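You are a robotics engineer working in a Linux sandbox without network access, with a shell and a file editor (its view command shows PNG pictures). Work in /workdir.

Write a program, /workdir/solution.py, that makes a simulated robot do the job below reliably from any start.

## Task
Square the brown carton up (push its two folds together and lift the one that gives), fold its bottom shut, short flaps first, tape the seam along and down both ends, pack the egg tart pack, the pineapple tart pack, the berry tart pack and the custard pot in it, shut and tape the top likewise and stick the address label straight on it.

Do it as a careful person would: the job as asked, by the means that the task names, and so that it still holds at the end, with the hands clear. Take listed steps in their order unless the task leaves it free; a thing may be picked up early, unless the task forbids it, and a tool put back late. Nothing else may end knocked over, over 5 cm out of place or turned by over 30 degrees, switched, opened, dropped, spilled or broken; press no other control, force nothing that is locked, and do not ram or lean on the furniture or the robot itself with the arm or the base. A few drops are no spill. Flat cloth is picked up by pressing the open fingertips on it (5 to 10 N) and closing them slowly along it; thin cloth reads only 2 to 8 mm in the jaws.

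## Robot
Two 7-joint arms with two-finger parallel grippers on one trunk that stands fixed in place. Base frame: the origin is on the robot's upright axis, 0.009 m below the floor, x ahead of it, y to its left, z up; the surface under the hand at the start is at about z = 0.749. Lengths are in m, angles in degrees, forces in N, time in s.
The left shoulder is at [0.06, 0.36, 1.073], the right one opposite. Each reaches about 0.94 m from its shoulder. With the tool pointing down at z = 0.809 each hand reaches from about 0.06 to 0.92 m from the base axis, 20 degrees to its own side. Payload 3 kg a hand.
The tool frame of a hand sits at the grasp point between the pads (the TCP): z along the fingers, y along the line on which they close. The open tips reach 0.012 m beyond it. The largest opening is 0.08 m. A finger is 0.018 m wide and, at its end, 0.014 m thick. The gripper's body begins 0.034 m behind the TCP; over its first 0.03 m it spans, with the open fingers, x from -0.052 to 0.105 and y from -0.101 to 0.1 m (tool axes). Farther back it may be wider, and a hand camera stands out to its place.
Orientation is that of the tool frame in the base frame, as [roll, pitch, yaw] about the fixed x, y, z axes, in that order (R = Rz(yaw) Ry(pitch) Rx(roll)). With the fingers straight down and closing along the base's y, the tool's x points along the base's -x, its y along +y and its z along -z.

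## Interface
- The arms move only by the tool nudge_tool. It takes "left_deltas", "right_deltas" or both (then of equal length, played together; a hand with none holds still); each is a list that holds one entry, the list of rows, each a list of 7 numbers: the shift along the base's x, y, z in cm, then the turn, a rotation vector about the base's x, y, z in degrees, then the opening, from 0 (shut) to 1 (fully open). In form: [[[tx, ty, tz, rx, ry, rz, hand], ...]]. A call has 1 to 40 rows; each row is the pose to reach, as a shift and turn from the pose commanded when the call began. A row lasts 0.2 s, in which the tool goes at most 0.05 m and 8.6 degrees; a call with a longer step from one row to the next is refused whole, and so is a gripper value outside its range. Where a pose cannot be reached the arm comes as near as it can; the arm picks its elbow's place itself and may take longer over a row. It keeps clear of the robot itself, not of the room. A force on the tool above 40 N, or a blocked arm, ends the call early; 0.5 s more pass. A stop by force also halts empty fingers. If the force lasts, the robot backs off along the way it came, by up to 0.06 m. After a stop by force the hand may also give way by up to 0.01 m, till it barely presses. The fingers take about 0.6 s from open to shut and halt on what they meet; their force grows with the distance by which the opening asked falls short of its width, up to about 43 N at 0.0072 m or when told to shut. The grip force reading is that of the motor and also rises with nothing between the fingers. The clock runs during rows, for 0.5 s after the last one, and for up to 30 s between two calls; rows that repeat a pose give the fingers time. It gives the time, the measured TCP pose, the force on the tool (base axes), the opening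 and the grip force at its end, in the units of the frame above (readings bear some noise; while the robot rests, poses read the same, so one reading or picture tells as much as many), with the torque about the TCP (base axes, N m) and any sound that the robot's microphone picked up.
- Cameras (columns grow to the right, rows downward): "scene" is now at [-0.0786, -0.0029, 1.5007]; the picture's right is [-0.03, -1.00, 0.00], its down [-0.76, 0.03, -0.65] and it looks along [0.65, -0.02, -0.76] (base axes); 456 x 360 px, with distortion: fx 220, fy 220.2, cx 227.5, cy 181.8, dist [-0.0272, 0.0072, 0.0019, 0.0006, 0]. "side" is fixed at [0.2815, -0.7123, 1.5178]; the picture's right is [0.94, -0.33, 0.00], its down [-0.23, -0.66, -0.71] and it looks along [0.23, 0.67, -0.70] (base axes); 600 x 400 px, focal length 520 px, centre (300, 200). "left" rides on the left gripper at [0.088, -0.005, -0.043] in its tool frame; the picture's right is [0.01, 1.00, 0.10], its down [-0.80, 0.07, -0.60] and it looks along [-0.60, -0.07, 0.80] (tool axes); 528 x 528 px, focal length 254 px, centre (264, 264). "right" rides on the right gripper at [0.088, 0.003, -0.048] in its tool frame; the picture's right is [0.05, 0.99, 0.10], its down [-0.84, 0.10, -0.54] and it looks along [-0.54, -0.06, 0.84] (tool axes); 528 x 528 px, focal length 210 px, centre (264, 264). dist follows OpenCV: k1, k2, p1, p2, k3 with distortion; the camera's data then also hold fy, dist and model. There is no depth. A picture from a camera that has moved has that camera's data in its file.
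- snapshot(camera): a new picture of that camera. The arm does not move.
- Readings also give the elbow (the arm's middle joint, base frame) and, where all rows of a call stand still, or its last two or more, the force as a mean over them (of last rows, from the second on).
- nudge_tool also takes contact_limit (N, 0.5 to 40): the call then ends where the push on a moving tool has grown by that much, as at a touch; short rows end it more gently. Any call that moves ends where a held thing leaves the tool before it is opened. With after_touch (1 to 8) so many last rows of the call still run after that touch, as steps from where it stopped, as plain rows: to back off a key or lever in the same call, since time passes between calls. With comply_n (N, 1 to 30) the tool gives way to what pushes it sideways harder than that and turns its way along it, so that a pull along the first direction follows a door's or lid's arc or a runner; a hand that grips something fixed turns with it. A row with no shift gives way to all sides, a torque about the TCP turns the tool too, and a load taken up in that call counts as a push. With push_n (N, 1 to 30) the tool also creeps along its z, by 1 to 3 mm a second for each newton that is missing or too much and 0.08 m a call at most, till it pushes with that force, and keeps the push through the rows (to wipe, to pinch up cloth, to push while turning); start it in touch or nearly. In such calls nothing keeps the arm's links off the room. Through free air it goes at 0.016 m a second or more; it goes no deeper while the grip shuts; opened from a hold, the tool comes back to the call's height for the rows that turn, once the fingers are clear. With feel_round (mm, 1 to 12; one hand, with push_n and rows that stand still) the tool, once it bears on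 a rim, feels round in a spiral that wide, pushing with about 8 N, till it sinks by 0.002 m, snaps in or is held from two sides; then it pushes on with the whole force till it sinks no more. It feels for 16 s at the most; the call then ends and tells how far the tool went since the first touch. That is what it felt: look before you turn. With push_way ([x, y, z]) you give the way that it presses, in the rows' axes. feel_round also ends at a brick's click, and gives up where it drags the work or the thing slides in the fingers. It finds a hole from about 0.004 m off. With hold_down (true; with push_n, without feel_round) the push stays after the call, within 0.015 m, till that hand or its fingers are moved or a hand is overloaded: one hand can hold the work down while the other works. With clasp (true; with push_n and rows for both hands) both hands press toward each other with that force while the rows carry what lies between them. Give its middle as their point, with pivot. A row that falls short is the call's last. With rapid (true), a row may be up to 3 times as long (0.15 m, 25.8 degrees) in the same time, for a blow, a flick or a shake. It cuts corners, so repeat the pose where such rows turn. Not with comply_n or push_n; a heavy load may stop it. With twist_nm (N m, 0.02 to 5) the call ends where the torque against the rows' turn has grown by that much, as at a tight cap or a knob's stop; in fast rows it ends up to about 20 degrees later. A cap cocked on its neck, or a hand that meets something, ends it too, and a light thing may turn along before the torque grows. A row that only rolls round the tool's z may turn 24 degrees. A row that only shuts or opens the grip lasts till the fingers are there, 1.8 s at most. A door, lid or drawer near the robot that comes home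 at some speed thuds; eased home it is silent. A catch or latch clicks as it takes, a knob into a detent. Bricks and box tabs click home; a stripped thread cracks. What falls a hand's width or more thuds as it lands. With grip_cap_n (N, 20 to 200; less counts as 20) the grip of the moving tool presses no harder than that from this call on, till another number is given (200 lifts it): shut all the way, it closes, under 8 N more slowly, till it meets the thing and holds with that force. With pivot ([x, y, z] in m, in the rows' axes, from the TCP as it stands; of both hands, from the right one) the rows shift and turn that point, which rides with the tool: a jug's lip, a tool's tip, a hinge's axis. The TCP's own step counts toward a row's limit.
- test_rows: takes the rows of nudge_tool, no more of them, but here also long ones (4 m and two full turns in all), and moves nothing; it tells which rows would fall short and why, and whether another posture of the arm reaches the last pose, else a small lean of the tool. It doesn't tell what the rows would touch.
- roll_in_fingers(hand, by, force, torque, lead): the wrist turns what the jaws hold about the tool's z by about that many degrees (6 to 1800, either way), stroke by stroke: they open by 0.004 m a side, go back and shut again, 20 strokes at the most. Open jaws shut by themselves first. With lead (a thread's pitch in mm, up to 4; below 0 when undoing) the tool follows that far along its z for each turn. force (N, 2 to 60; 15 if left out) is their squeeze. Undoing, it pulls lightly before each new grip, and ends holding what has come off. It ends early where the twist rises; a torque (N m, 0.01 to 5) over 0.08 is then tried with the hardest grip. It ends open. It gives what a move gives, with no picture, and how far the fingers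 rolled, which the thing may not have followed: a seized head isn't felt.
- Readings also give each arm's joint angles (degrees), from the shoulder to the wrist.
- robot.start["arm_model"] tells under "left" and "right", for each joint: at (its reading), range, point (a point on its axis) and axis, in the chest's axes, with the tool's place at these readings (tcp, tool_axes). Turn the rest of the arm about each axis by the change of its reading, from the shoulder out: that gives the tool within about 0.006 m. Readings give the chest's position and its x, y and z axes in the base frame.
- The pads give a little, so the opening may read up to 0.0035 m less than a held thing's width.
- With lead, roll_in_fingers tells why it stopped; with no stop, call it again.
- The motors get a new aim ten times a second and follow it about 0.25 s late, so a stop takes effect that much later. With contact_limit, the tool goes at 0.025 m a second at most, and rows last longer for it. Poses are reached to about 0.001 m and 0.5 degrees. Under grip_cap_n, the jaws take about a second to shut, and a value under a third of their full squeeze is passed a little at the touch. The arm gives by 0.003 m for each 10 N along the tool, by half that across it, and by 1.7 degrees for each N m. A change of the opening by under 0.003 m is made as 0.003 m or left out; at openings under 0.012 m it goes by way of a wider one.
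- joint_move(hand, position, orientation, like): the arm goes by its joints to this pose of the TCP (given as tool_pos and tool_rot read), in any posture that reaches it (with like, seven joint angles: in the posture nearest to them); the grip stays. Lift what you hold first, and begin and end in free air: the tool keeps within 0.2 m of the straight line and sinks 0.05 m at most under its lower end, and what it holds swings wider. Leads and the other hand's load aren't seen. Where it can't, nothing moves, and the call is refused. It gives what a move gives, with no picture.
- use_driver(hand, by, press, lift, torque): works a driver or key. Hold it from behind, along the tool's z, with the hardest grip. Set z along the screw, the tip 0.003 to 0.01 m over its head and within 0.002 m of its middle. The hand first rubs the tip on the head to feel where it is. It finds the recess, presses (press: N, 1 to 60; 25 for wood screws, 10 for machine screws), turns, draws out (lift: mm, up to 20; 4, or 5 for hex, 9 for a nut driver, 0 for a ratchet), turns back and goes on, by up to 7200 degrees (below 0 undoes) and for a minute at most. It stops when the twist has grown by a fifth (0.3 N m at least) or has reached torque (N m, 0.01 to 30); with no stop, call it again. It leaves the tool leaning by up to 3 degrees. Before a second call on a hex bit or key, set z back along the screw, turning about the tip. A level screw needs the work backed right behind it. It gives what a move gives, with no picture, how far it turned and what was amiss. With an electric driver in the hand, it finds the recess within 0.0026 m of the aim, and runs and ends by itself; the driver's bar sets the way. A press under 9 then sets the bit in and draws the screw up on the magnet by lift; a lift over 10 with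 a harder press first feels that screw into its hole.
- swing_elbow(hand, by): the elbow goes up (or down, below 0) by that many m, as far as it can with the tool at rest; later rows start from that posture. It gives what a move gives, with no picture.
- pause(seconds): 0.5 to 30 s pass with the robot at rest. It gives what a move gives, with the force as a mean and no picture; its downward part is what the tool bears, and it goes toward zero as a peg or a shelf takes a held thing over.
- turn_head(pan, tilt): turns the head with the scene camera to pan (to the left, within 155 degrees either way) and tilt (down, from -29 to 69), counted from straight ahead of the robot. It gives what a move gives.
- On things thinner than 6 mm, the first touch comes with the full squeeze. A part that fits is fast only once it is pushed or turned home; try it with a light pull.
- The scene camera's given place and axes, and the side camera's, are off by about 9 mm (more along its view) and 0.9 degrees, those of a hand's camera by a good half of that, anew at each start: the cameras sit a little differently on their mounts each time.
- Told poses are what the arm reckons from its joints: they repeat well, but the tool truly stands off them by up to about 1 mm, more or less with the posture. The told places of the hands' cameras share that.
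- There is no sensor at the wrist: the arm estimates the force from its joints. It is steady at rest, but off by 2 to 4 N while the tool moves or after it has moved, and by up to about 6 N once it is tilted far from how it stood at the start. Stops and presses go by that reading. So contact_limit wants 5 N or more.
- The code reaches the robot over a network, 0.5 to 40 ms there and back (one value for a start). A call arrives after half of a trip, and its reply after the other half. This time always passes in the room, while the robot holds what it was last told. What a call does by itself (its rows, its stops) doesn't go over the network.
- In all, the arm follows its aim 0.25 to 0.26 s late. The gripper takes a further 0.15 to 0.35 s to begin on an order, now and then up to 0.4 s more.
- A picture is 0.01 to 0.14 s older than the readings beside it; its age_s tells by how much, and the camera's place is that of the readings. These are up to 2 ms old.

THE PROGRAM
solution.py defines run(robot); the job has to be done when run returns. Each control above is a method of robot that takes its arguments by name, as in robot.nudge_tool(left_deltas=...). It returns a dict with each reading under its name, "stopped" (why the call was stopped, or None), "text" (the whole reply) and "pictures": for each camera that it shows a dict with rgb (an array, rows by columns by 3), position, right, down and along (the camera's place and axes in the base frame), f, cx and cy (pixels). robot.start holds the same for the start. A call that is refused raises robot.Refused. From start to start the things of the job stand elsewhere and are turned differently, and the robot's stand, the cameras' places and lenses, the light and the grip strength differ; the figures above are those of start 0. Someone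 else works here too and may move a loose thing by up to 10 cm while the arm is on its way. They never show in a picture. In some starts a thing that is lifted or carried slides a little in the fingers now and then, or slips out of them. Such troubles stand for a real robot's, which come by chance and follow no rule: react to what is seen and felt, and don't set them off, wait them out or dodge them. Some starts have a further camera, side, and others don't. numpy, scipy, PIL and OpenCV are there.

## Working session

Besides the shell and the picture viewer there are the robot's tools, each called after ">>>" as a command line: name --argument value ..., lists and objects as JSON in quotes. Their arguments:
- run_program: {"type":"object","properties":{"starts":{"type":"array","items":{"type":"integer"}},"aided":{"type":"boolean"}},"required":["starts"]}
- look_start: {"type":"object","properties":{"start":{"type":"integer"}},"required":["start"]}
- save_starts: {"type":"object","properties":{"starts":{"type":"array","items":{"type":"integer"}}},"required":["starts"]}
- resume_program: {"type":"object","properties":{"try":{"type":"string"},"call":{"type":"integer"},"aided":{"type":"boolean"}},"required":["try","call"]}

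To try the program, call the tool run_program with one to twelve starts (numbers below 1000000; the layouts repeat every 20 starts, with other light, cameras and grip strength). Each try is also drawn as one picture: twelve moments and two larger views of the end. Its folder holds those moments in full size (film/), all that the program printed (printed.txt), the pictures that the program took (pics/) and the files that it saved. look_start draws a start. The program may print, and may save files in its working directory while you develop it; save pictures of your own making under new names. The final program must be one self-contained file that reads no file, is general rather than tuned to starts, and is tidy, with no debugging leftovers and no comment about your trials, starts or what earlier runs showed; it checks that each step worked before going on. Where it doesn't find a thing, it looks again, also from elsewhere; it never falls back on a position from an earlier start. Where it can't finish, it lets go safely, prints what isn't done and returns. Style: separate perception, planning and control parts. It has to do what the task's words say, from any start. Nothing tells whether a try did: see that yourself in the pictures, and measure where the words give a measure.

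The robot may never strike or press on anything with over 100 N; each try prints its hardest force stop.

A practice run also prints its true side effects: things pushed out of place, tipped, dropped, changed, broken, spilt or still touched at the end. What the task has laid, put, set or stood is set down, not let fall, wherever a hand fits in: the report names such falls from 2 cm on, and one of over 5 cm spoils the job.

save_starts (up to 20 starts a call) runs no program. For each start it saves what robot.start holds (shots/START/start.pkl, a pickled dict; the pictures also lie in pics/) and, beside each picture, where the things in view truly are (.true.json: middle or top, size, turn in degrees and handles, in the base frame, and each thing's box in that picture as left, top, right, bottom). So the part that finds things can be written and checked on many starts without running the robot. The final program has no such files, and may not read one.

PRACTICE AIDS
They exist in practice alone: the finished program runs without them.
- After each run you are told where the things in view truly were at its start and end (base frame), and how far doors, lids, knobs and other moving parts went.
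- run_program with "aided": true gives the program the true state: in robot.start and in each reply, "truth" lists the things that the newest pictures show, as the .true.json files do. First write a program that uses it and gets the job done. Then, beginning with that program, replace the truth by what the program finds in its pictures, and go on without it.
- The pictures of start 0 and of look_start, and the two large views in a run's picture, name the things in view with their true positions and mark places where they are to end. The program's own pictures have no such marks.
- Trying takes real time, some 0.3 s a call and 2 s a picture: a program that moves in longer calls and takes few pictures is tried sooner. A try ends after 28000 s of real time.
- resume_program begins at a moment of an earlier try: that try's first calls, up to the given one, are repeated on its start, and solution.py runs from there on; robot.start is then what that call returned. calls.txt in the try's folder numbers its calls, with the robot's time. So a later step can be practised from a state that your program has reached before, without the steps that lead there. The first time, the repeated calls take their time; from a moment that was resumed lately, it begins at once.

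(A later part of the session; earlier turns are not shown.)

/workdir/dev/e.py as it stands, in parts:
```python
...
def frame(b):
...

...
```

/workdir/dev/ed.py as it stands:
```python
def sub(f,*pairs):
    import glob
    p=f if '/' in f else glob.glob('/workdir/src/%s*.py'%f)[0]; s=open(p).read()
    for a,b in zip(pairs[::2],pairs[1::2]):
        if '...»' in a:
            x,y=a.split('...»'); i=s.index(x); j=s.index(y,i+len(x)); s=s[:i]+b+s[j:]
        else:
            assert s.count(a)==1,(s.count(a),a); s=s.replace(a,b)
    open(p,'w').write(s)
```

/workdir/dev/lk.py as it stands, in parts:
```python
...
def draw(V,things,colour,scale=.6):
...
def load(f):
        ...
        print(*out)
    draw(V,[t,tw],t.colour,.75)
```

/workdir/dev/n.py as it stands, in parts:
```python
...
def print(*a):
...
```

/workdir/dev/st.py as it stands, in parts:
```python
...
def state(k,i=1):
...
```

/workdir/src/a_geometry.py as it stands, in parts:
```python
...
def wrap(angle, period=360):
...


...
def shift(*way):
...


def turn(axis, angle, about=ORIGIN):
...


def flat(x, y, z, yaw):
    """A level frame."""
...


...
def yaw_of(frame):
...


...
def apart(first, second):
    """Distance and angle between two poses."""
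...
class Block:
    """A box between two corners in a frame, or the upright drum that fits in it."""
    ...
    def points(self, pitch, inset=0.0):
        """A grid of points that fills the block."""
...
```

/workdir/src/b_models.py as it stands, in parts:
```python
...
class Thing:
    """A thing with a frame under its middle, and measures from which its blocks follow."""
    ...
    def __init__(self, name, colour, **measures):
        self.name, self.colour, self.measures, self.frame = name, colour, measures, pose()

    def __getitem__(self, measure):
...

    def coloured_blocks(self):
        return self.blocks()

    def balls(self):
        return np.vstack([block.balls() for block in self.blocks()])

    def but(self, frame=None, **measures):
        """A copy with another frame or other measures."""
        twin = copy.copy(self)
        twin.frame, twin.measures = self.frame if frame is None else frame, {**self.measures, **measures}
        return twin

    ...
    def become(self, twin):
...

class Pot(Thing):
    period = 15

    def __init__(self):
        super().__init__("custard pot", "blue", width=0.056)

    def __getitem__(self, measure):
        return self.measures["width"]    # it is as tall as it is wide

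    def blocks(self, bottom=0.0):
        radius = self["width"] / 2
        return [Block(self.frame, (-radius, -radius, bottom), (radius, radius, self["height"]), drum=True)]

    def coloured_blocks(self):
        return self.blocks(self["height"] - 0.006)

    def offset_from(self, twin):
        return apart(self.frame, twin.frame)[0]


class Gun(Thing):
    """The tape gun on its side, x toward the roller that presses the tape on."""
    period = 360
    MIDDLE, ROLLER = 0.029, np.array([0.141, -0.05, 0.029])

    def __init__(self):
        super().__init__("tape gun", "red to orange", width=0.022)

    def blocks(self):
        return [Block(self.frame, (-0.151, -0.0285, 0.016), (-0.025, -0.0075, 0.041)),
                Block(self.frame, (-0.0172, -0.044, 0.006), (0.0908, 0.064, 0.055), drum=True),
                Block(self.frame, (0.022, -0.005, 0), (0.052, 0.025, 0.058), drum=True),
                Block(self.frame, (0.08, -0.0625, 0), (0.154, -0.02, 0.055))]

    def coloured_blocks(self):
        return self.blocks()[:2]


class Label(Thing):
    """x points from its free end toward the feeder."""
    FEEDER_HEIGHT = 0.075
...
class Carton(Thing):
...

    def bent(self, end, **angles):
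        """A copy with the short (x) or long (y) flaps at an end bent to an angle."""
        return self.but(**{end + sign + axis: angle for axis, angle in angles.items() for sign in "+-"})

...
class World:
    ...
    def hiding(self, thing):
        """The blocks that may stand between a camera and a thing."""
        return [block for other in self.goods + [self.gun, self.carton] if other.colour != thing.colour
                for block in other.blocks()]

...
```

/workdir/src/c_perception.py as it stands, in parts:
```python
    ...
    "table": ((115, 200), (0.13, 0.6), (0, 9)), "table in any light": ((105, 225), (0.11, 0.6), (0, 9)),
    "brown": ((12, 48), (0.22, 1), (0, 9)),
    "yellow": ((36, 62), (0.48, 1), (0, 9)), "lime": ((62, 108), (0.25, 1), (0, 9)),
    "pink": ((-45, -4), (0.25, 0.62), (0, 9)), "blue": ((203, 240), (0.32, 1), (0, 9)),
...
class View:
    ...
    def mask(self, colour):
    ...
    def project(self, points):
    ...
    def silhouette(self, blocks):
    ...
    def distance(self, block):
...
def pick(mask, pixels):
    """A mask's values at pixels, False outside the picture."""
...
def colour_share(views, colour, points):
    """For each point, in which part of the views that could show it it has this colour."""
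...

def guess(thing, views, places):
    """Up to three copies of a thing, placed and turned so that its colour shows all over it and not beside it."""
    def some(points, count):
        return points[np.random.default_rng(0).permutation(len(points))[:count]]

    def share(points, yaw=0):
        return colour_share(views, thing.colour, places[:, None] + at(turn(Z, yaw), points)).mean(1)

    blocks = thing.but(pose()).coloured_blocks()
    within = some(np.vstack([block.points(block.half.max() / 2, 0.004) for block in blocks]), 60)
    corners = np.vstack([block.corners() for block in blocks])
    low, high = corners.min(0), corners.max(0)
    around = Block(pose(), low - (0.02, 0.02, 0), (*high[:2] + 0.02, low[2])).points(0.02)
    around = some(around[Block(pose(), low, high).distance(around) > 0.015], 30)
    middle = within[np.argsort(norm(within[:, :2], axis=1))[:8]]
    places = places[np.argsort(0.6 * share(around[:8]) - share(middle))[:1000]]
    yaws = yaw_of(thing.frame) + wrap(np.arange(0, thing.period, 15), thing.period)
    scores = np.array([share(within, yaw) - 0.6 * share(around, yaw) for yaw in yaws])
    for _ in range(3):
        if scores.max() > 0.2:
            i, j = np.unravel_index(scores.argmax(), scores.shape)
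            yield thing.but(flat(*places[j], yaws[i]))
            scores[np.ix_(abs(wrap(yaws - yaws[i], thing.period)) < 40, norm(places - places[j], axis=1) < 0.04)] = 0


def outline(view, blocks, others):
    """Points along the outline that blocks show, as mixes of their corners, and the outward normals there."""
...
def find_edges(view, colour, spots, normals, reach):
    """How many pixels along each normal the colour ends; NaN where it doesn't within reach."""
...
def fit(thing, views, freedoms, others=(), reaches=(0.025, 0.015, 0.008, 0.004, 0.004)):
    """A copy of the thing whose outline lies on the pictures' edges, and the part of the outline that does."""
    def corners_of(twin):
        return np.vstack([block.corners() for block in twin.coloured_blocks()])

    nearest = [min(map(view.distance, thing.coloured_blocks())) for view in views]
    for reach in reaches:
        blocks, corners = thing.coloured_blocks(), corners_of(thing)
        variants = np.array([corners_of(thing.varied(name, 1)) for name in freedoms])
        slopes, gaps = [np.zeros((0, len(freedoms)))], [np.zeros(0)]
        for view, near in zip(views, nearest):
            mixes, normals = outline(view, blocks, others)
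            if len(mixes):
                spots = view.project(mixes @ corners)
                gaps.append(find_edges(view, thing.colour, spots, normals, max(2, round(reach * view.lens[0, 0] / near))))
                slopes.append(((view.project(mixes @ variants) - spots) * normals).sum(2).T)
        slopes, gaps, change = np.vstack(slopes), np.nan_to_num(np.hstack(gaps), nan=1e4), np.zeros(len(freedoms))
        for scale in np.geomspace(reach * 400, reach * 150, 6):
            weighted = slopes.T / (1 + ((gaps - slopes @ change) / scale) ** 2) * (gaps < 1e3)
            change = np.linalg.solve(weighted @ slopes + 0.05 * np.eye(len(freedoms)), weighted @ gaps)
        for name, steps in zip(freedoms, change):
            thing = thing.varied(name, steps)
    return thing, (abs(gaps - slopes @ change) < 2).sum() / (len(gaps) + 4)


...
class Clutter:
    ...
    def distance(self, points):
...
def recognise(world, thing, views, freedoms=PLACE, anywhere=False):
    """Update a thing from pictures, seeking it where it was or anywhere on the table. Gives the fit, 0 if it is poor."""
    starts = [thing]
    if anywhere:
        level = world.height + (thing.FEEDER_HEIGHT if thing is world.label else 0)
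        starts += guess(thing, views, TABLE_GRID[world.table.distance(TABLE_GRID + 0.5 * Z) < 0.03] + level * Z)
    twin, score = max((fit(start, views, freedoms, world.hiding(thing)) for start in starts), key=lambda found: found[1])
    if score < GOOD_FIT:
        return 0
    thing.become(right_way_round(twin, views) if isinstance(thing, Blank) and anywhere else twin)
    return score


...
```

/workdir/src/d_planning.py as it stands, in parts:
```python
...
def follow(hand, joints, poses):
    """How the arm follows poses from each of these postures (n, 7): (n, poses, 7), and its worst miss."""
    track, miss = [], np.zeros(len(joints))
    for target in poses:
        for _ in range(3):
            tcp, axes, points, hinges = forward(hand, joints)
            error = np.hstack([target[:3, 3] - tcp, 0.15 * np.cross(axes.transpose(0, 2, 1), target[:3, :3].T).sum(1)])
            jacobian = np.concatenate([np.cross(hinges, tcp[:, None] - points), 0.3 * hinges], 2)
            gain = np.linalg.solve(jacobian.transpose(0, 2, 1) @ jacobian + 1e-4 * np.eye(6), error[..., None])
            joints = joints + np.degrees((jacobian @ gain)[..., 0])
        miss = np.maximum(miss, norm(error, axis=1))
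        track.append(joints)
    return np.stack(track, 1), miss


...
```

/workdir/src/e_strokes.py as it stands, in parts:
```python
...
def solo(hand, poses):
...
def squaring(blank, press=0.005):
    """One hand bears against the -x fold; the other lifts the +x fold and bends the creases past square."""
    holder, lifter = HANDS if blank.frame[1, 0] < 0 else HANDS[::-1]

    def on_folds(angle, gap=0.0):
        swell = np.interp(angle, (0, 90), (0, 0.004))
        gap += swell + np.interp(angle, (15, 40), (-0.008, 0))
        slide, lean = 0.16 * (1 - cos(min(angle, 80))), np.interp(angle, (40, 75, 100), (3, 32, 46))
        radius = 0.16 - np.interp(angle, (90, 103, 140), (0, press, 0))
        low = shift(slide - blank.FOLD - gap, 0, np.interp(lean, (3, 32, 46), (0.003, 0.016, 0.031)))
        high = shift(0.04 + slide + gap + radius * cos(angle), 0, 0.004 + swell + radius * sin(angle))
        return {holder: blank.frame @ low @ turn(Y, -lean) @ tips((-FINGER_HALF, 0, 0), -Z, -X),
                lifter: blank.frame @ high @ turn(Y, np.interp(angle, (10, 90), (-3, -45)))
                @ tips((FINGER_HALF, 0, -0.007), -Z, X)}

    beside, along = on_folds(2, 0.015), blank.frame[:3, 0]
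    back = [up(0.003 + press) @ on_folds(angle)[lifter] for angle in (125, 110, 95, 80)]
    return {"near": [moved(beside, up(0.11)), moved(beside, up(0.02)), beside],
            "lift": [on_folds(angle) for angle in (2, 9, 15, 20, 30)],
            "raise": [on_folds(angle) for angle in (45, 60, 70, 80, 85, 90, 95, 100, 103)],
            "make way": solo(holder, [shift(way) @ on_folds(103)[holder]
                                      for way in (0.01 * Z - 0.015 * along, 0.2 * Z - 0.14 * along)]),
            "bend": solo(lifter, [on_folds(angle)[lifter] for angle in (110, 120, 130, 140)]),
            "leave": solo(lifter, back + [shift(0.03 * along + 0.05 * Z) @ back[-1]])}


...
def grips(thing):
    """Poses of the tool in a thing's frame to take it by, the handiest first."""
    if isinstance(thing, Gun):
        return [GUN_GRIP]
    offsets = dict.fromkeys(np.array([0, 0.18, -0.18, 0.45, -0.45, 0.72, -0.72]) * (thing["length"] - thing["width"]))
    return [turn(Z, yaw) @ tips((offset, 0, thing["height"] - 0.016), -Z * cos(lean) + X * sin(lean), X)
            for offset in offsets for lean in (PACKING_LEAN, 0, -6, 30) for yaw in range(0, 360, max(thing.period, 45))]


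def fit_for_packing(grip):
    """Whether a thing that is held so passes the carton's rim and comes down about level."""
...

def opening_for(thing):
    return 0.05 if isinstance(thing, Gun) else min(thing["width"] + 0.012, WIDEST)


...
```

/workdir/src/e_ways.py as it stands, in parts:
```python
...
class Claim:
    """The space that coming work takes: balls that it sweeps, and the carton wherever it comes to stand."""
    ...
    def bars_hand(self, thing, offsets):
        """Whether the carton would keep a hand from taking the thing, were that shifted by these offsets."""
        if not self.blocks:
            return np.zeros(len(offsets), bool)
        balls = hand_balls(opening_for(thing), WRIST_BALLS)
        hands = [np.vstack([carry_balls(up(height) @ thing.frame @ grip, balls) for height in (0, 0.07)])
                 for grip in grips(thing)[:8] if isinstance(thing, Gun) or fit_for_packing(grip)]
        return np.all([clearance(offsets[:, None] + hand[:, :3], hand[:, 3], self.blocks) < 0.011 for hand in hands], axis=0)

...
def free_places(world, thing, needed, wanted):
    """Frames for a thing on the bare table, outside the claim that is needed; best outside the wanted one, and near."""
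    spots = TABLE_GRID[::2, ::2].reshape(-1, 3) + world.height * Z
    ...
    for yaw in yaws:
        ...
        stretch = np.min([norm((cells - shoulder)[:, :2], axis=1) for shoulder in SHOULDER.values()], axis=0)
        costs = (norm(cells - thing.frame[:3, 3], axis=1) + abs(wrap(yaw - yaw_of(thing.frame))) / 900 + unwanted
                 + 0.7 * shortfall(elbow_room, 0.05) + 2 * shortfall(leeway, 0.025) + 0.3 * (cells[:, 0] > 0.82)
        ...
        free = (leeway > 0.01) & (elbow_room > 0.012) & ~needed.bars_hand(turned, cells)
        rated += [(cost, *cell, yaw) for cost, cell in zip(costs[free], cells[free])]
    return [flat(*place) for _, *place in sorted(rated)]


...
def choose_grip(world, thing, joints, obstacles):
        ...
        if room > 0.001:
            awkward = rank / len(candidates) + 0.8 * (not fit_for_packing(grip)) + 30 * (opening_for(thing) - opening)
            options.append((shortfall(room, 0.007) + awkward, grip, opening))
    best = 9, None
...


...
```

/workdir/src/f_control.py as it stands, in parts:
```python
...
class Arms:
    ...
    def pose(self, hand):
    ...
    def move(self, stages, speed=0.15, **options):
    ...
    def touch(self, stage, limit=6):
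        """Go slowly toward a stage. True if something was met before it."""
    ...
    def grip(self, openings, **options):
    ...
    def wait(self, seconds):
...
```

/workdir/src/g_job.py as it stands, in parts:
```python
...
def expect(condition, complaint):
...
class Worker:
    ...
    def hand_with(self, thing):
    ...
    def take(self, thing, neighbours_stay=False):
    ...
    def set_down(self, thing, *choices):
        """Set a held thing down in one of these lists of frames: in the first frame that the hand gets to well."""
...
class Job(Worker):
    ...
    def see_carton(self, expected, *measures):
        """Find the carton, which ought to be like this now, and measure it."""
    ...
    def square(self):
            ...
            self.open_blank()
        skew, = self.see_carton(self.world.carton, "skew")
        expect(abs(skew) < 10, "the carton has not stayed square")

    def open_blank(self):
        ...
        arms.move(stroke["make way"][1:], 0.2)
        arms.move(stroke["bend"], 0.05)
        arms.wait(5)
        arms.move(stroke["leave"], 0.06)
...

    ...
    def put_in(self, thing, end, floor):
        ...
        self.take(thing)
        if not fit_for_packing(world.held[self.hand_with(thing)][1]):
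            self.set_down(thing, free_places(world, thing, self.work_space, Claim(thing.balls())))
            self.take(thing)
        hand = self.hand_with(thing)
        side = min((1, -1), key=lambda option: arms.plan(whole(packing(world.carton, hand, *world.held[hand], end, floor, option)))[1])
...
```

```bash
cd /workdir/dev && cat > /tmp/e1.py <<'EOF'
from ed import sub
sub('b_',
'''    def but(self, frame=None, **measures):''',
'''    def rests(self):
        """The frames over the origin in which it can come to rest."""
        return [pose()]

    def unsettled(self):
        """The measures that may have changed since it was last seen."""
        return ()

    def but(self, frame=None, **measures):''',
'''        self.name, self.colour, self.measures, self.frame = name, colour, measures, pose()
''','''        self.name, self.main_colour, self.measures, self.frame = name, colour, measures, pose()
''',
'''    def coloured_blocks(self):
        return self.blocks()

    def balls''','''    def colour(self):
        return self.main_colour

    def coloured_blocks(self):
        return self.blocks()

    def balls''',
'class Pot(Thing):...»class Gun',
'''class Pot(Thing):
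    """It is known by its lid while it stands, and by its body once it has tipped over (then y points up)."""
    period = 15

    def __init__(self):
        super().__init__("custard pot", "blue", width=0.056)

    def __getitem__(self, measure):
        return self.measures["width"]    # it is as tall as it is wide

    def lies(self):
        return self.frame[2, 2] < 0.5

    def rests(self):
        return [pose(), shift(0, self["height"] / 2, self["width"] / 2) @ turn(X, 90)]

    def drum(self, bottom, top, inset=0.0):
        radius = self["width"] / 2 - inset
        return Block(self.frame, (-radius, -radius, bottom), (radius, radius, top), drum=True)

    def lid(self):
        return self.drum(self["height"] - 0.006, self["height"])

    def blocks(self):
        return [self.drum(0, self["height"])]

    def colour(self):
        return "cream" if self.lies() else "blue"

    def coloured_blocks(self):
        return [self.drum(0, self["height"] - 0.005, 0.002) if self.lies() else self.lid()]

    def varied(self, name, steps):
        on_its_side = {"y": "z", "z": "y", "yaw": "pitch", "pitch": "yaw"}
        return super().varied(on_its_side.get(name, name) if self.lies() else name, steps)

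    def offset_from(self, twin):
        return max(apart(self.frame, twin.frame)[0], apart(self.lid().frame, twin.lid().frame)[0])


''',
'''    def bent(self, end, **angles):''','''    def unsettled(self):
        return ("skew",) if self["tip"] == -90 or abs(self["skew"]) > 1.5 else ()

    def bent(self, end, **angles):''',
'if other.colour != thing.colour','if other.main_colour != thing.main_colour')
sub('c_',
'''    "brown": ((12, 48), (0.22, 1), (0, 9)),
''','''    "brown": ((12, 48), (0.22, 1), (0, 9)), "cream": ((39, 62), (0.3, 0.72), (0, 9)),
''',
'def guess(...»def outline',
'''def guess(thing, views, places):
    """Up to three copies of a thing that rests over the origin, placed so that its colour shows on it and not beside it."""
    def some(points, count):
        return points[np.random.default_rng(0).permutation(len(points))[:count]]

    def share(points, yaw=0):
        return colour_share(views, thing.colour(), places[:, None] + at(turn(Z, yaw), points)).mean(1)

    blocks = thing.coloured_blocks()
    within = some(np.vstack([block.points(block.half.max() / 2, 0.004) for block in blocks]), 60)
    corners = np.vstack([block.corners() for block in blocks])
    low, high = corners.min(0), corners.max(0)
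    around = Block(pose(), low - (0.02, 0.02, 0), (*high[:2] + 0.02, low[2])).points(0.02)
    around = some(around[Block(pose(), low, high).distance(around) > 0.015], 30)
    middle = within[np.argsort(norm(within[:, :2], axis=1))[:8]]
    places = places[np.argsort(0.6 * share(around[:8]) - share(middle))[:1000]]
    yaws = first_yaw + wrap(np.arange(0, period, 15), period)
    scores = np.array([share(within, yaw) - 0.6 * share(around, yaw) for yaw in yaws])
    for _ in range(3):
        if scores.max() > 0.2:
            i, j = np.unravel_index(scores.argmax(), scores.shape)
            yield thing.but(flat(*places[j], yaws[i]) @ rest)
            scores[np.ix_(abs(wrap(yaws - yaws[i], period)) < 40, norm(places - places[j], axis=1) < 0.04)] = 0


'''.replace('def guess(thing, views, places):','def guess(thing, rest, views, places):').replace('a thing that rests over the origin, placed so that its colour shows on it','a thing that rests so, placed and turned so that its colour shows all over it')
 .replace('    blocks = thing.coloured_blocks()\n','    first_yaw, thing = yaw_of(thing.frame), thing.but(rest)\n    blocks, period = thing.coloured_blocks(), 180 if thing.lies() else thing.period\n'),
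'find_edges(view, thing.colour, spots','find_edges(view, thing.colour(), spots',
'def right_way_round...»def is_in_place',
'''def right_way_round(thing, views):
    """Of a thing and its copy turned half round, the blank with dark lines at its slots or the pot with blue at its lid."""
    def contrast(twin):
        lines = [pick(view.hsv[..., 2] * ~view.covered, view.project(at(twin.frame, twin.SLOTS))) for view in views]
        return ((np.median(lines, axis=1) - np.min(lines, axis=1)) * np.all(lines, axis=1)).sum()

    if isinstance(thing, Blank):
        return max(thing, thing.but(thing.frame @ turn(Z, 180)), key=contrast)
    if thing.lies():
        return max(thing, thing.but(thing.frame @ turn(Y, 180, thing["height"] / 2 * Z)),
                   key=lambda twin: colour_share(views, "blue", twin.lid().points(0.004)).sum())
    return thing


''',
'    starts = [thing]\n...»def take_stock',
'''    starts, freedoms, others = [thing], freedoms + thing.unsettled(), world.hiding(thing)
    if anywhere:
        level = world.height + (thing.FEEDER_HEIGHT if thing is world.label else 0)
        places = TABLE_GRID[world.table.distance(TABLE_GRID + 0.5 * Z) < 0.03] + level * Z
        if isinstance(thing, Pot):
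            places = places[world.goods[0].blocks()[0].distance(places) > 0.015]    # its body is coloured like that pack
        starts += [right_way_round(twin, views) if twin.lies() else twin
                   for rest in thing.rests() for twin in guess(thing, rest, views, places)]
    twin, score = max((fit(start, views, freedoms, others) for start in starts), key=lambda found: found[1])
    if score < GOOD_FIT:
        return 0
    thing.become(right_way_round(twin, views) if anywhere else twin)
    return score


''')
sub('b_','''    def lies(self):
        return self.frame[2, 2] < 0.5

''','','''    def unsettled(self):
        """The''','''    def lies(self):
        """Whether it has tipped over."""
        return self.frame[2, 2] < 0.5

    def unsettled(self):
        """The''')
sub('e_s',
'''            "bend": solo(lifter, [on_folds(angle)[lifter] for angle in (110, 120, 130, 140)]),
''','''            "bend": solo(lifter, [on_folds(angle)[lifter] for angle in (110, 120, 129)]),
            "bend home": solo(lifter, [on_folds(140)[lifter]]),
''',
'''    offsets = dict.fromkeys''','''    if thing.lies():
        return [flat(0, 0, thing["height"] - 0.004, -90 * np.sign(lean)) @ turn(Y, -lean) @ aim(ORIGIN, -Z, X)
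                for lean in (65, -40, 90, -90, 120)]
    offsets = dict.fromkeys''',
'(PACKING_LEAN, 0, -6, 30)','(PACKING_LEAN, 0, -6, 30, 45)',
'''def opening_for(thing):''','''def fit_for_standing(grip):
    """Whether a thing that is held so can be stood on the table."""
    return grip[2, 2] < -0.3


def opening_for(thing):''')
sub('e_w',
'''                 for grip in grips(thing)[:8] if isinstance(thing, Gun) or fit_for_packing(grip)]''',
'''                 for grip in list(filter(fit_for_packing, grips(thing)[:8])) or grips(thing)[:1]]''',
'def free_places...»        centres, radii',
'''def ways_to_rest(thing, grip):
    """The frames over the origin in which a thing that is held so may be set down, each with the turn that it takes."""
    yaw, rest = yaw_of(thing.frame), thing.rests()[0]
    if isinstance(thing, Gun):
        return [(turn(Z, option), abs(wrap(option - yaw))) for option in range(-45, 61, 15)]
    if not fit_for_standing(grip):    # it is laid down again, with its lid toward the robot
        yaw, rest = -90, thing.rests()[1]
    elif grip[2, 2] > -cos(35):       # the hand is to lean toward the robot
        yaw = -math.degrees(math.atan2(grip[1, 2], grip[0, 2]))
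    return [(turn(Z, yaw + more) @ rest, abs(more)) for more in range(-90, 90, 30)]


def free_places(world, thing, needed, wanted):
    """Frames for a held thing on the bare table, outside the claim that is needed; best outside the wanted one, and near."""
    spots = TABLE_GRID[::2, ::2].reshape(-1, 3) + world.height * Z
    spots, rated = spots[(spots[:, 0] > 0.3) & (spots[:, 0] < 0.9)], []
    for rest, turning in ways_to_rest(thing, dict(world.held.values())[thing]):
        turned = thing.but(rest)
''',
'abs(wrap(yaw - yaw_of(thing.frame))) / 900','turning / 900',
'''        rated += [(cost, *cell, yaw) for cost, cell in zip(costs[free], cells[free])]
    return [flat(*place) for _, *place in sorted(rated)]''',
'''        rated += [(cost, shift(cell) @ rest) for cost, cell in zip(costs[free], cells[free])]
    return [frame for _, frame in sorted(rated, key=lambda option: option[0])]''',
'''            awkward = rank / len(candidates) + 0.8 * (not fit_for_packing(grip)) + 30 * (opening_for(thing) - opening)
''','''            awkward = (rank / len(candidates) + 0.8 * (not fit_for_packing(grip)) + (not fit_for_standing(grip))
                       + 30 * (opening_for(thing) - opening))
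''')
sub('g_',
'''        skew, = self.see_carton(self.world.carton, "skew")
        expect(abs(skew) < 10,''','''        self.see_carton(self.world.carton)
        expect(abs(self.world.carton["skew"]) < 10,''',
'''        arms.move(stroke["bend"], 0.05)
        arms.wait(5)''','''        arms.move(stroke["bend"], 0.05, settle=2)
        arms.touch(*stroke["bend home"], limit=10)
        arms.wait(5)''',
'''        if not fit_for_packing(world.held[self.hand_with(thing)][1]):
            self.set_down(thing, free_places(world, thing, self.work_space, Claim(thing.balls())))
            self.take(thing)
''','''        for _ in range(3):
            if not fit_for_packing(world.held[self.hand_with(thing)][1]):
                self.set_down(thing, free_places(world, thing, self.work_space, Claim(thing.balls())))
                self.take(thing)
''')
EOF
python3 /tmp/e1.py 2>&1 || PYTHONPATH=. python3 /tmp/e1.py; cat st.py; cat dr; cat dry.py 2>/dev/null | head -70
```

```text
Traceback (most recent call last):
  File "/tmp/e1.py", line 1, in <module>
    from ed import sub
ModuleNotFoundError: No module named 'ed'
from ptest import *
def state(k,i=1):
    if str(k)[0]=='d': return pickle.load(open('/workdir/v/dry_%s.pkl'%k[1:],'rb'))
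    return pickle.load(open(sorted(glob.glob('/workdir/runs/%s/state_%02d.pkl'%(k if '_' in str(k) else '*_start%s'%k,i)))[-1],'rb'))[0]
def mkviews(D):
    V=[]
    for d in D['views']:
        v=View.__new__(View); vars(v).update(d); v.frame=v.told; v.masks={}; V.append(v)
        if 'corr' in D: v.correct(*D['corr'][v.camera])
    return V
def survey(k):
    D=pickle.load(open(sorted(glob.glob('/workdir/runs/*_start%s/survey_*.pkl'%k))[-1],'rb')); V=mkviews(D); M,spots=calibrate(V)
    for c in CAMERAS:
        W=white_balance([v for v in V if v.camera==c]); [v.correct(M[c],W) for v in V if v.camera==c]
    return V,spots,D['T']
def why(stages,balls,obs,now=AT_REST):
    g,c=plan_stroke(stages,now,balls,obs); out='%.2f'%c
    if g:
        rows=subdivide(stages,.04,10); B={}
        for h in g:
            Q,miss=follow(h,g[h][None],rows[h]); Q=Q[0]; m=np.minimum(Q-JOINT_LOW,JOINT_HIGH-Q); m[:,3]=np.minimum(Q[:,3]-35,2*(JOINT_HIGH[3]-Q[:,3])); i,j=np.unravel_index(m.argmin(),m.shape); B[h]=C,R=body_balls(h,Q,balls[h])
            out+=' %s[j%d=%.0f@%d/%d link%.0f col%.0f miss%.0f]'%(h[0],j+1,Q[i,j],i,len(Q),1000*clearance(C[:,:12],R[:12],obs+ROBOT_BLOCKS).min(),1000*column_gap(C,R).min(),1000*miss[0])
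        if len(B)>1: gp=gap_between(*B.values()); out+=' gap%.0f@%d'%(1000*gp.min(),gp.argmin())
    return out
#!/bin/bash
# dev/dr starts... : offline dry runs, 2 at a time
cd /workdir/dev; export OMP_NUM_THREADS=1 OPENBLAS_NUM_THREADS=1; printf "%s\n" "$@" | xargs -P2 -n1 python3 dryrun.py 2>&1 | tail -40 | cut -c1-700
```

```bash
cd /workdir/dev && cat src.py && cat >> src.py <<'EOF'

def _setstate(self,d):
    if 'colour' in d: d['main_colour']=d.pop('colour')
    self.__dict__.update(d)
Thing.__setstate__=_setstate
EOF
sed -i 's/t\.colour,/t.colour(),/' lk.py
cat > /tmp/t.py <<'EOF'
from lk import *
for n in ('0526','0530','0534'):
    D,W,V=load('080_start54/look_'+n); t=D['thing']; W2=state('080_start54',99).world; W.goods=W2.goods
    S=[]; f0=src.fit
    def ff(*a,**k): r=f0(*a,**k); S.append((r[0].lies(),round(r[1],2))); return r
    src.fit=ff
    s=recognise(W,t,V,PLACE,True); src.fit=f0; T=D['T']['custard pot']
    print(n,[v.camera for v in V],s,S,t.lies(),at(t.frame,0,0,t['height']/2),t.frame[:3,2],T['centre'],T.get('yaw'),T.get('tilt'))
    if n=='0526': draw(V,[t],t.colour(),.9)
EOF
PYTHONPATH=. python3 /tmp/t.py; cat dryrun.py
```

```text
import glob, time, os, pickle, sys
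for _f in sorted(glob.glob('/workdir/src/*.py')): exec(compile(open(_f).read(),_f,'exec'))
np.set_printoptions(precision=4,suppress=True,linewidth=160)
def truth(k):
    import json; T={}
    for f in sorted(glob.glob('/workdir/shots/%d/pics/*.true.json'%k)):
        for t in json.load(open(f))['things']:
            if 'centre' in t and (t['name'] not in T or t['centre'][2]>T[t['name']]['centre'][2]): T[t['name']]=t
    return T
"""offline whole-job planning test from saved states: dryrun.py run_dir[:first] ..."""
from src import *
import src, traceback
V=os.environ.get('V')
class Fake:
    class Refused(Exception): pass
    def __init__(s,job): s.job=job; a=job.arms; s.q=a.joints(); s.cmd=dict(a.aim); s.w={h:a.width(h) for h in HANDS}; s.t=0; s.notes=[]
    def where(s):
        fr=[f for f in traceback.extract_stack() if 'g_job' in f.filename][-1]; return fr.name+':'+fr.line.replace('arms.','').replace('stroke','').replace('self.','').replace('"','')[:22]
    def read(s):
        r={'stopped':None,'heard':'rip, '*9+'snap'*('[stage]' in s.where() or 'cut' in s.where())}; w=s.where()
        for h in HANDS:
            r[h+'_tool_pos']=s.cmd[h][:3,3]; r[h+'_tool_rot']=Rotation.from_matrix(s.cmd[h][:3,:3]).as_euler('xyz',degrees=True)
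            r[h+'_joint angles']=s.q[h]; r[h+'_gripper_width']=s.w[h]; r[h+'_grip_force']=9; r[h+'_wrist_force']=20*unit((s.cmd[h]-s.cmd[OTHER[h]])[:3,3])*('squeeze' in w or '[carry' in w or '[lower' in w)
        return r
    def check(s,h,Q,travel):
        W=s.job.world; C,R=body_balls(h,Q,hand_balls(s.w[h],W.load(h))); w=s.where()
        obs=[('fixed%d'%i,[b]) for i,b in enumerate(W.fixed) if (i or travel) and not (i==2 and 'peel' in w)]+[(t.name[:3],t.blocks()) for t in W.loose()+[W.carton]*(travel or 'take' in w or 'set_down' in w) if not (('take' in w or 'set_down' in w) and t is s.job.cur)]
        for n,B in obs:
            c=clearance(C,R,B).min()
            if c<-.001: s.notes.append('%s-%s%.0f@%s'%(h[0],n,1000*c,w))
    def nudge_tool(s,**a):
        for h in HANDS:
            if h+'_deltas' in a:
                rows=np.array(a[h+'_deltas'][0]); P=[pose(s.cmd[h][:3,3]+r[:3]/100,Rotation.from_rotvec(r[3:6],degrees=True).as_matrix()@s.cmd[h][:3,:3]) for r in rows]
                Q,miss=follow(h,s.q[h][None],P); Q=Q[0]; m=np.minimum(Q-JOINT_LOW,JOINT_HIGH-Q).min()
                if miss[0]>.002 or m<2: s.notes.append('%s-reach%.0f,%.0f@%s'%(h[0],1000*miss[0],m,s.where()))
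                s.q[h],s.cmd[h],s.w[h]=Q[-1],P[-1],rows[-1,6]*WIDEST; W=s.job.world
                for t in W.loose()+[t for t,_ in W.held.values() if t is not W.label]:
                    if s.job.hand_with(t)==h or min(b.distance(P[-1][:3,3]) for b in t.blocks())<0: s.w[h]=max(s.w[h],t['width'])
                s.check(h,Q,False)
        s.t+=.2*len(rows)+.5; return s.read()
    def joint_move(s,hand,like,**a):
        s.check(hand,np.linspace(s.q[hand],like,20),True); s.q[hand]=np.array(like); s.cmd[hand]=tool_pose(hand,s.q[hand]); s.t+=2; return s.read()
    def pause(s,seconds): s.t+=seconds; return s.read()
Eyes.views=lambda s,c:[]; Eyes.still_there=lambda *a,**k:True; src.recognise=lambda *a,**k:True
src.fits_best=lambda *a:True; src.taped_length=lambda v,f,l:l
for n in ('measure_hold',): setattr(Eyes,n,lambda *a,**k:False)
t0_,s0_=Worker.take,Worker.set_down
def take(s,t,*a,**k): s.cur=t; return t0_(s,t,*a,**k)
def set_down(s,t,f,*a,**k): s.cur=t; s.arms.robot.notes.append('>'+t.name[:3]); return s0_(s,t,f,*a,**k)
Worker.take,Worker.set_down=take,set_down
def dry(name,first=1):
    old,_,T=pickle.load(open('/workdir/runs/%s/state_%02d.pkl'%(name,first),'rb')); t0=time.time()
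    class R: start=old.arms.reading
    job=Job(R); 
    for k,v in vars(job.world).items(): vars(old.world).setdefault(k,v)
    vars(job).update(vars(old)); job.arms.robot=F=Fake(job); job.cur=None; out=name
    if first==1 and not os.environ.get('KEEP'): 
        job.eyes.survey=lambda:0; job.survey(); del job.eyes.survey; out+=' W%s L%s%.0f'%((1000*at(inv(WORK_PLACE),job.work_place[:3,3])[:2]).round(),(1000*at(inv(job.work_place),job.lying_place[:3,3])[:2]).round(),yaw_of(job.lying_place))+" T%.0f,%.0f"%(1000*apart(job.tipping_place,job.lying_place)[0],yaw_of(job.tipping_place))
    for i,(n,step) in enumerate(job.steps()+[('clear',job.clear_up)]):
        if i>=first:
            t1=time.time()
            try: step()
            except Trouble as e: F.notes.append('TROUBLE %s <%s>'%(e,' '.join(f.name for f in traceback.extract_tb(e.__traceback__)[1:]))); i=-i
            if time.time()-t1>12: F.notes.append('%ds'%(time.time()-t1))
            if F.notes: out+=' |%d '%abs(i)+' '.join(dict.fromkeys(F.notes)); F.notes=[]
            if i<0: break
    print(out,'t%d (%ds)'%(F.t,time.time()-t0),flush=True); job.arms.robot=None; pickle.dump(job,open('/workdir/v/dry_%s.pkl'%name.split('start')[1],'wb'))
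if __name__=='__main__':
    for a in sys.argv[1:]:
        a=a.split(':'); dry(a[0] if '_' in a[0] else sorted(glob.glob('/workdir/runs/*_start%s/state_01.pkl'%a[0]))[-1].split('/')[-2],*map(int,a[1:]))Traceback (most recent call last):
  File "/tmp/t.py", line 1, in <module>
    from lk import *
  File "/workdir/dev/lk.py", line 2, in <module>
    from st import *
  File "/workdir/dev/st.py", line 1, in <module>
    from ptest import *
  File "/workdir/dev/ptest.py", line 1, in <module>
    from src import *
  File "/workdir/dev/src.py", line 2, in <module>
    for _f in sorted(glob.glob('/workdir/src/*.py')): exec(compile(open(_f).read(),_f,'exec'))
                                                      ~~~~^^^^^^^^^^^^^^^^^^^^^^^^^^^^^^^^^^^^
  File "/workdir/src/a_geometry.py", line 11, in <module>
    import cv2
ModuleNotFoundError: No module named 'cv2'
```

```bash
cd /workdir/dev && echo "PP=$PYTHONPATH"; cp /tmp/t.py t_.py && python3 t_.py
```

```text
0526 ['left', 'scene'] 0.8823529411764706 [(np.False_, np.float64(0.0)), (np.True_, np.float64(0.88)), (np.True_, np.float64(0.39)), (np.True_, np.float64(0.55))] True [0.8621 0.3212 0.7733] [ 0.9986  0.0525 -0.    ] [0.867, 0.321, 0.774] 90.0 87
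0530 ['left', 'scene'] 0.8387096774193549 [(np.False_, np.float64(0.0)), (np.True_, np.float64(0.84)), (np.True_, np.float64(0.5)), (np.True_, np.float64(0.39))] True [0.8622 0.3212 0.7733] [-0.9978 -0.0658  0.    ] [0.867, 0.321, 0.774] 90.0 87
0534 ['left', 'scene'] 0.8571428571428571 [(np.False_, np.float64(0.0)), (np.True_, np.float64(0.86)), (np.True_, np.float64(0.46)), (np.True_, np.float64(0.66))] True [0.862  0.3216 0.7733] [-0.9946 -0.1038  0.    ] [0.867, 0.321, 0.774] 90.0 87
```

```bash
cd /workdir/dev && cat > t_.py <<'EOF'
from lk import *
ims=[]
for n in ('0526','0530','0534'):
    D,W,V=load('080_start54/look_'+n); t=D['thing']; W2=state('080_start54',99).world; W.goods=W2.goods
    s=recognise(W,t,V,PLACE,True); col=[]
    for v in V:
        c=v.project(at(t.frame,0,0,.028)).astype(int); r=30 if v.camera!='scene' else 15
        im=v.rgb.copy(); im2=im.copy(); im2[v.mask('blue')]=(0,0,255); m=v.silhouette(t.coloured_blocks()); im2[m&~ndimage.binary_erosion(m)]=(255,0,255)
        col+=[np.hstack([cv2.resize(i[c[1]-r:c[1]+r,c[0]-r:c[0]+r],(200,200),interpolation=cv2.INTER_NEAREST) for i in (im,im2)])]
    ims.append(np.vstack(col)); print(t.measures)
cv2.imwrite('/workdir/v/a.png',np.hstack(ims)[...,::-1])
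print(D['T']['custard pot'])
EOF
python3 t_.py
```

```text
{'width': np.float64(0.05325673500764926)}
{'width': np.float64(0.05325673500764926)}
{'width': np.float64(0.05325673500764926)}
{'name': 'custard pot', 'centre': [0.867, 0.321, 0.774], 'size': [0.054, 0.054, 0.054], 'yaw': 90.0, 'tilt': 87, 'foot_top_z': [0.735, 0.812]}
```

View /workdir/v/a.png

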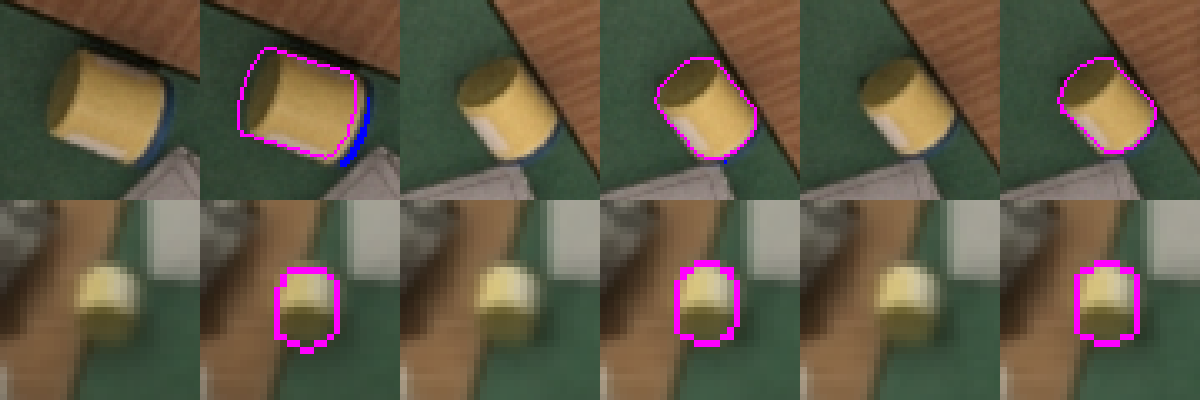

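```bash
cd /workdir/dev && cat > e_.py <<'EOF'
from ed import sub
sub('c_',
'''    if isinstance(thing, Blank):
        return max(thing, thing.but(thing.frame @ turn(Z, 180)), key=contrast)
...»def is_in_place''',
'''    def blueness(twin):
        rim = twin.lid().corners()
        return sum(np.sort(pick(view.smooth @ (0, -1, 1), view.project(rim)))[-8:].sum() for view in views)

    if not (isinstance(thing, Blank) or thing.lies()):
        return thing
    turned = thing.but(turn(Z, 180, thing.coloured_blocks()[-1].frame[:3, 3]) @ thing.frame)
    return max(thing, turned, key=blueness if thing.lies() else contrast)


''',
'''        starts += [right_way_round(twin, views) if twin.lies() else twin
                   for rest in thing.rests() for twin in guess(thing, rest, views, places)]''',
'''        starts += [twin for rest in thing.rests() for twin in guess(thing, rest, views, places)]''')
EOF
python3 e_.py; sed -i 's/    if n==.0526.*/    tw=t.but(turn(Z,180,t.coloured_blocks()[-1].frame[:3,3])@t.frame); print([[round(float(np.sort(pick(v.smooth@(0,-1,1),v.project(x.lid().corners())))[-8:].sum()),2) for v in V] for x in (t,tw)])/' /tmp/t.py; cp /tmp/t.py t_.py; python3 t_.py
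```

```text
0526 ['left', 'scene'] 0.8823529411764706 [(np.False_, np.float64(0.0)), (np.True_, np.float64(0.88)), (np.True_, np.float64(0.47)), (np.True_, np.float64(0.55))] True [0.8671 0.3215 0.7733] [0.9986 0.0525 0.    ] [0.867, 0.321, 0.774] 90.0 87
[[1.13, -1.81], [-1.38, -1.87]]
0530 ['left', 'scene'] 0.8387096774193549 [(np.False_, np.float64(0.0)), (np.True_, np.float64(0.84)), (np.True_, np.float64(0.5)), (np.True_, np.float64(0.39))] True [0.8672 0.3216 0.7733] [0.9978 0.0658 0.    ] [0.867, 0.321, 0.774] 90.0 87
[[0.51, -1.87], [-1.64, -2.0]]
0534 ['left', 'scene'] 0.8571428571428571 [(np.False_, np.float64(0.0)), (np.True_, np.float64(0.86)), (np.True_, np.float64(0.46)), (np.True_, np.float64(0.66))] True [0.867  0.3221 0.7733] [0.9946 0.1038 0.    ] [0.867, 0.321, 0.774] 90.0 87
[[0.34, -1.89], [-1.52, -2.01]]
```

```bash
cd /workdir/dev && cat > e_.py <<'EOF'
from ed import sub
sub('c_','        rim = twin.lid().corners()\n...»\n    if not (isinstance(thing, Blank)',
'''        return sum(pick(view.smooth[..., 2] - view.smooth[..., :2].max(2), view.project(twin.lid().corners())).clip(0).sum()
                   for view in views)
''')
EOF
python3 e_.py; python3 t_.py | grep -v '^\[' | cut -d' ' -f13-; cd ..; grep "^==" runs/080_start54/log.txt | tail -2; tail -2 runs/080_start54/calls.txt | cut -c1-200; mkdir -p runs/x54; grep "^==" runs/080_start42/log.txt | head -3;  grep "^==" runs/080_start59/log.txt | tail -2; dev/dr 39 59
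```

```text
True [0.8671 0.3215 0.7733] [0.9986 0.0525 0.    ] [0.867, 0.321, 0.774] 90.0 87
True [0.8672 0.3216 0.7733] [0.9978 0.0658 0.    ] [0.867, 0.321, 0.774] 90.0 87
True [0.867  0.3221 0.7733] [0.9946 0.1038 0.    ] [0.867, 0.321, 0.774] 90.0 87
== 12 pack item 3 of 4 @433 t722 (934s)
== 13 pack item 4 of 4 @494 t794 (1008s)
557 859.6 s snapshot
558 859.6 s snapshot
== 0 find the things @0 t0 (0s)
== 1 square the carton up @42 t49 (97s)
== 2 bring the carton between the arms @137 t228 (321s)
== 12 pack item 3 of 4 @443 t700 (898s)
== 13 pack item 4 of 4 @478 t744 (946s)
080_start59 W[0. 0.] L[ 0. 30.]-64 T0,-64 |1 >tap >pin |6 >tap |13 TROUBLE no hand can get at the custard pot <pack put_in take take expect> t496 (30s)
079_start39 W[ 15. -20.] L[ 0. 30.]-64 T0,-64 |1 >tap >pin |6 >tap |13 TROUBLE no hand can get at the custard pot <pack put_in take take expect> t508 (30s)
```

```bash
cd /workdir/dev && cat wg.py; python3 wg.py d59 3 2>&1 | tail -42 | cut -c1-120; sed -n 60,190p ../src/d_planning.py | grep -v '^$'
```

```text
from st import *
def wg(k,i):
    J=state(k); W=J.world; t=(W.goods+[W.gun])[i]; print(k,t.name,t.frame[:3,3].round(3),round(yaw_of(t.frame)),'carton',W.carton.frame[:2,3].round(3),round(yaw_of(W.carton.frame)),list(W.held))
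    names=['side','feeder','clutter']; 
    for n,g in enumerate(grips(t)[int(sys.argv[3]) if len(sys.argv)>3 else 0:][:16]):
        wu=[up(h)@t.frame@g for h in (0,.015,.04,.09)]; B=hand_balls(opening_for(t),WRIST_BALLS)
        r={**{a:path_clearance(wu,B,[b]) for a,b in zip(names,W.fixed[1:])},**{o.name[:3]:path_clearance(wu,B,o.blocks()) for o in W.loose()+[W.carton] if o is not t}}
        m=min(r,key=r.get); s='%d%s %s%.0f'%(n,'*'*bool(fit_for_packing(g)),m,1000*r[m])
        if r[m]>0: s+=' '+' '.join('%.2f'%plan_stroke(whole(setting_down(h,t.frame@g)),AT_REST,hands_with(opening_for(t)),W.obstacles(),alone=True)[1] for h in HANDS)
        print(s,end=' | ')
    print()
if __name__=='__main__': wg(sys.argv[1],int(sys.argv[2]))
d59 custard pot [ 0.868 -0.081  0.74 ] 7 carton [ 0.548 -0.078] -64 []
0* clutter67 inf inf | 1* car66 inf inf | 2* car39 inf inf | 3* clutter67 inf inf | 4* car53 inf inf | 5* clutter56 inf 
def forward(hand, joints):
    """For postures (n, 7): the TCP, the tool's axes, and a point on and the axis of each joint."""
    angles, mirror = np.radians(joints), MIRROR[hand]
    point, axes = np.tile(SHOULDER[hand], (len(joints), 1)), np.tile(np.eye(3), (len(joints), 1, 1))
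    points, hinges = [], []
    for j, link in enumerate(LINKS):
        point = point + axes @ link
        points.append(point)
        hinges.append(axes[:, :, 1] if j % 2 else mirror * axes[:, :, 2])
        axes = axes @ (spin(1, angles[:, j]) if j % 2 else spin(2, mirror * angles[:, j]))
    return point + TOOL_LENGTH * axes[:, :, 2], axes, np.stack(points, 1), np.stack(hinges, 1)
def tool_pose(hand, joints):
    tcp, axes, _, _ = forward(hand, joints[None])
    return pose(tcp[0], axes[0])
def postures(hand, target, step=3.0):
    """All postures that reach a pose, one family member for each step of the last joint."""
    mirror = MIRROR[hand]
    q7 = np.radians(np.arange(JOINT_LOW[6], JOINT_HIGH[6], step))
    axes6 = target[:3, :3] @ spin(2, -mirror * q7)
    wrist = at(target, 0, 0, -TOOL_LENGTH) + WRIST_OFFSET * axes6[:, :, 0] - SHOULDER[hand]
    upper, fore = math.hypot(ELBOW_OFFSET, UPPER_ARM), math.hypot(ELBOW_OFFSET, FOREARM)
    found = []
    with np.errstate(invalid="ignore"):
        q4 = (math.atan2(ELBOW_OFFSET, UPPER_ARM) + math.atan2(ELBOW_OFFSET, FOREARM)
              + np.arccos(((wrist ** 2).sum(1) - upper ** 2 - fore ** 2) / (2 * upper * fore)))
        wrist4 = spin(1, -q4) @ (LINKS[2] + LINKS[3]) + LINKS[4]
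        wrist6 = np.einsum("nij,ni->nj", axes6, wrist)
        roll = np.arcsin(-wrist6[:, 1] / wrist4[:, 0])
        for q5, s in itertools.product((roll, np.pi - roll), (1, -1)):
            q6 = np.arctan2(wrist4[:, 0] * np.cos(q5), wrist4[:, 2]) - np.arctan2(wrist6[:, 0], wrist6[:, 2])
            axes3 = axes6 @ spin(1, -q6) @ spin(2, -q5) @ spin(1, -q4)
            q1, q3 = np.arctan2(s * axes3[:, 1, 2], s * axes3[:, 0, 2]), np.arctan2(s * axes3[:, 2, 1], -s * axes3[:, 2, 0])
            found.append(np.column_stack([mirror * q1, s * np.arccos(axes3[:, 2, 2]), mirror * q3, q4, mirror * q5, q6, q7]))
        middle = (JOINT_LOW + JOINT_HIGH) / 2
        joints = wrap(np.degrees(np.vstack(found)) - middle) + middle
        return joints[((joints > JOINT_LOW) & (joints < JOINT_HIGH)).all(1) & (abs(joints[:, 2]) < 110)]
def follow(hand, joints, poses):
    """How the arm follows poses from each of these postures (n, 7): (n, poses, 7), and its worst miss."""
    track, miss = [], np.zeros(len(joints))
    for target in poses:
        for _ in range(3):
            tcp, axes, points, hinges = forward(hand, joints)
            error = np.hstack([target[:3, 3] - tcp, 0.15 * np.cross(axes.transpose(0, 2, 1), target[:3, :3].T).sum(1)])
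            jacobian = np.concatenate([np.cross(hinges, tcp[:, None] - points), 0.3 * hinges], 2)
            gain = np.linalg.solve(jacobian.transpose(0, 2, 1) @ jacobian + 1e-4 * np.eye(6), error[..., None])
            joints = joints + np.degrees((jacobian @ gain)[..., 0])
        miss = np.maximum(miss, norm(error, axis=1))
        track.append(joints)
    return np.stack(track, 1), miss
def body_balls(hand, joints, tool_balls):
    """Centres (..., n, 3) and radii of the balls that stand for an arm and its hand."""
    tcp, axes, points, hinges = forward(hand, joints.reshape(-1, 7))
    shoulder, elbow, wrist = points[:, 0], points[:, 3], points[:, 4]
    upper, fore, elbow_axis, wrist_axis = MIRROR[hand] * hinges[:, 2], MIRROR[hand] * hinges[:, 4], hinges[:, 3], hinges[:, 5]
    arm = [shoulder + 0.12 * upper, shoulder + 0.22 * upper, elbow + 0.045 * elbow_axis, elbow - 0.045 * elbow_axis]
    arm += [wrist - back * fore - out * wrist_axis for back, out in
            ((0.3, 0), (0.23, 0), (0.18, 0.04), (0.12, 0.08), (0.07, 0.09), (0, 0.072), (0, 0.02), (0, 0))]
    arm += [tcp - back * axes[:, :, 2] for back in (0.242, 0.192, 0.142)]
    centres = np.concatenate([np.stack(arm, 1), tcp[:, None] + tool_balls[:, :3] @ axes.transpose(0, 2, 1)], 1)
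    return centres.reshape(joints.shape[:-1] + (-1, 3)), np.concatenate([ARM_RADII, tool_balls[:, 3]])
def gap_between(first, second):
    """The least distance between two sets of body balls."""
    (a, a_radii), (b, b_radii) = first, second
    square = (a ** 2).sum(-1)[..., :, None] + (b ** 2).sum(-1)[..., None, :] - 2 * a @ np.swapaxes(b, -1, -2)
    return (np.sqrt(np.maximum(square, 0)) - a_radii[:, None] - b_radii).min((-1, -2))
def column_gap(centres, radii):
    """The least distance of forearm, hand and load from the columns that carry the shoulders."""
    centres, radii = centres[..., 6:, :], radii[6:]
    gaps = []
    for shoulder in SHOULDER.values():
        way = centres - shoulder
        way[..., 2] = np.maximum(way[..., 2], 0)
        gaps.append((norm(way, axis=-1) - radii - 0.11).min(-1))
    return np.minimum(*gaps)
def shortfall(value, wanted):
    """0 where a margin is as large as wanted, 1 where it is used up, and growing from there."""
    return np.maximum(1 - value / wanted, 0) ** 2
def rate_postures(hand, poses, now, tool_balls, blocks):
    """Postures to start a stroke in, best first: their tracks and costs (under 1 is feasible)."""
    starts = postures(hand, poses[0])
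    if len(starts) < 30:
        starts = postures(hand, poses[0], 0.7)
    if not len(starts):
        return np.zeros((0, len(poses), 7)), np.zeros(0)
    tracks, miss = follow(hand, starts, poses)
    margins = np.minimum(tracks - JOINT_LOW, JOINT_HIGH - tracks)
    margins[..., 3] = np.minimum(tracks[..., 3] - 35, 2 * (JOINT_HIGH[3] - tracks[..., 3]))
    centres, radii = body_balls(hand, tracks, tool_balls)
    links = clearance(centres[..., :ARM_LINKS, :], radii[:ARM_LINKS], blocks + ROBOT_BLOCKS).min(1)
    jerk = abs(np.diff(tracks, axis=1, prepend=tracks[:, :1])).max((1, 2))
    risks = (0.8 * shortfall(margins.min((1, 2)) - 4, 22), shortfall(links, 0.05), miss * 500, shortfall(45 - jerk, 25),
             shortfall(column_gap(centres, radii).min(1), 0.05), 0.6 * shortfall(abs(tracks[..., 5]).min(1), 40))
    costs = norm(risks, axis=0) + 0.0005 * abs(tracks[..., 1:3]).max(1).sum(1) + 0.0003 * abs(starts - now).sum(1)
    order = np.argsort(costs)
    return tracks[order], costs[order]
def plan_stroke(stages, joints, tool_balls, blocks, alone=False):
    """The best postures to follow stages from, and the cost. A hand that they don't name is parked."""
    rows = subdivide(stages, 0.04, 10)
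    rated = {hand: rate_postures(hand, rows[hand], joints[hand], tool_balls[hand], blocks) for hand in rows}
    if not all(len(costs) for _, costs in rated.values()):
        return None, math.inf
    if alone:
        return {hand: rated[hand][0][0, 0] for hand in rows}, max(rated[hand][1][0] for hand in rows)
    options = {}
    for hand in HANDS:
        tracks, costs = rated.get(hand, (PARKED[None, None], np.zeros(1)))
        count = max(1, int((costs < costs[0] + 0.7).sum()))
        picks = np.unique((np.linspace(0, 1, 16) ** 2 * (count - 1)).astype(int))
        options[hand] = [(tracks[i, 0], costs[i], body_balls(hand, tracks[i], tool_balls[hand])) for i in picks]
    best = None, math.inf
    for left, right in itertools.product(options["left"], options["right"]):
        cost = norm([left[1], right[1], shortfall(gap_between(left[2], right[2]).min() + 0.015, 0.08)], 4)
```

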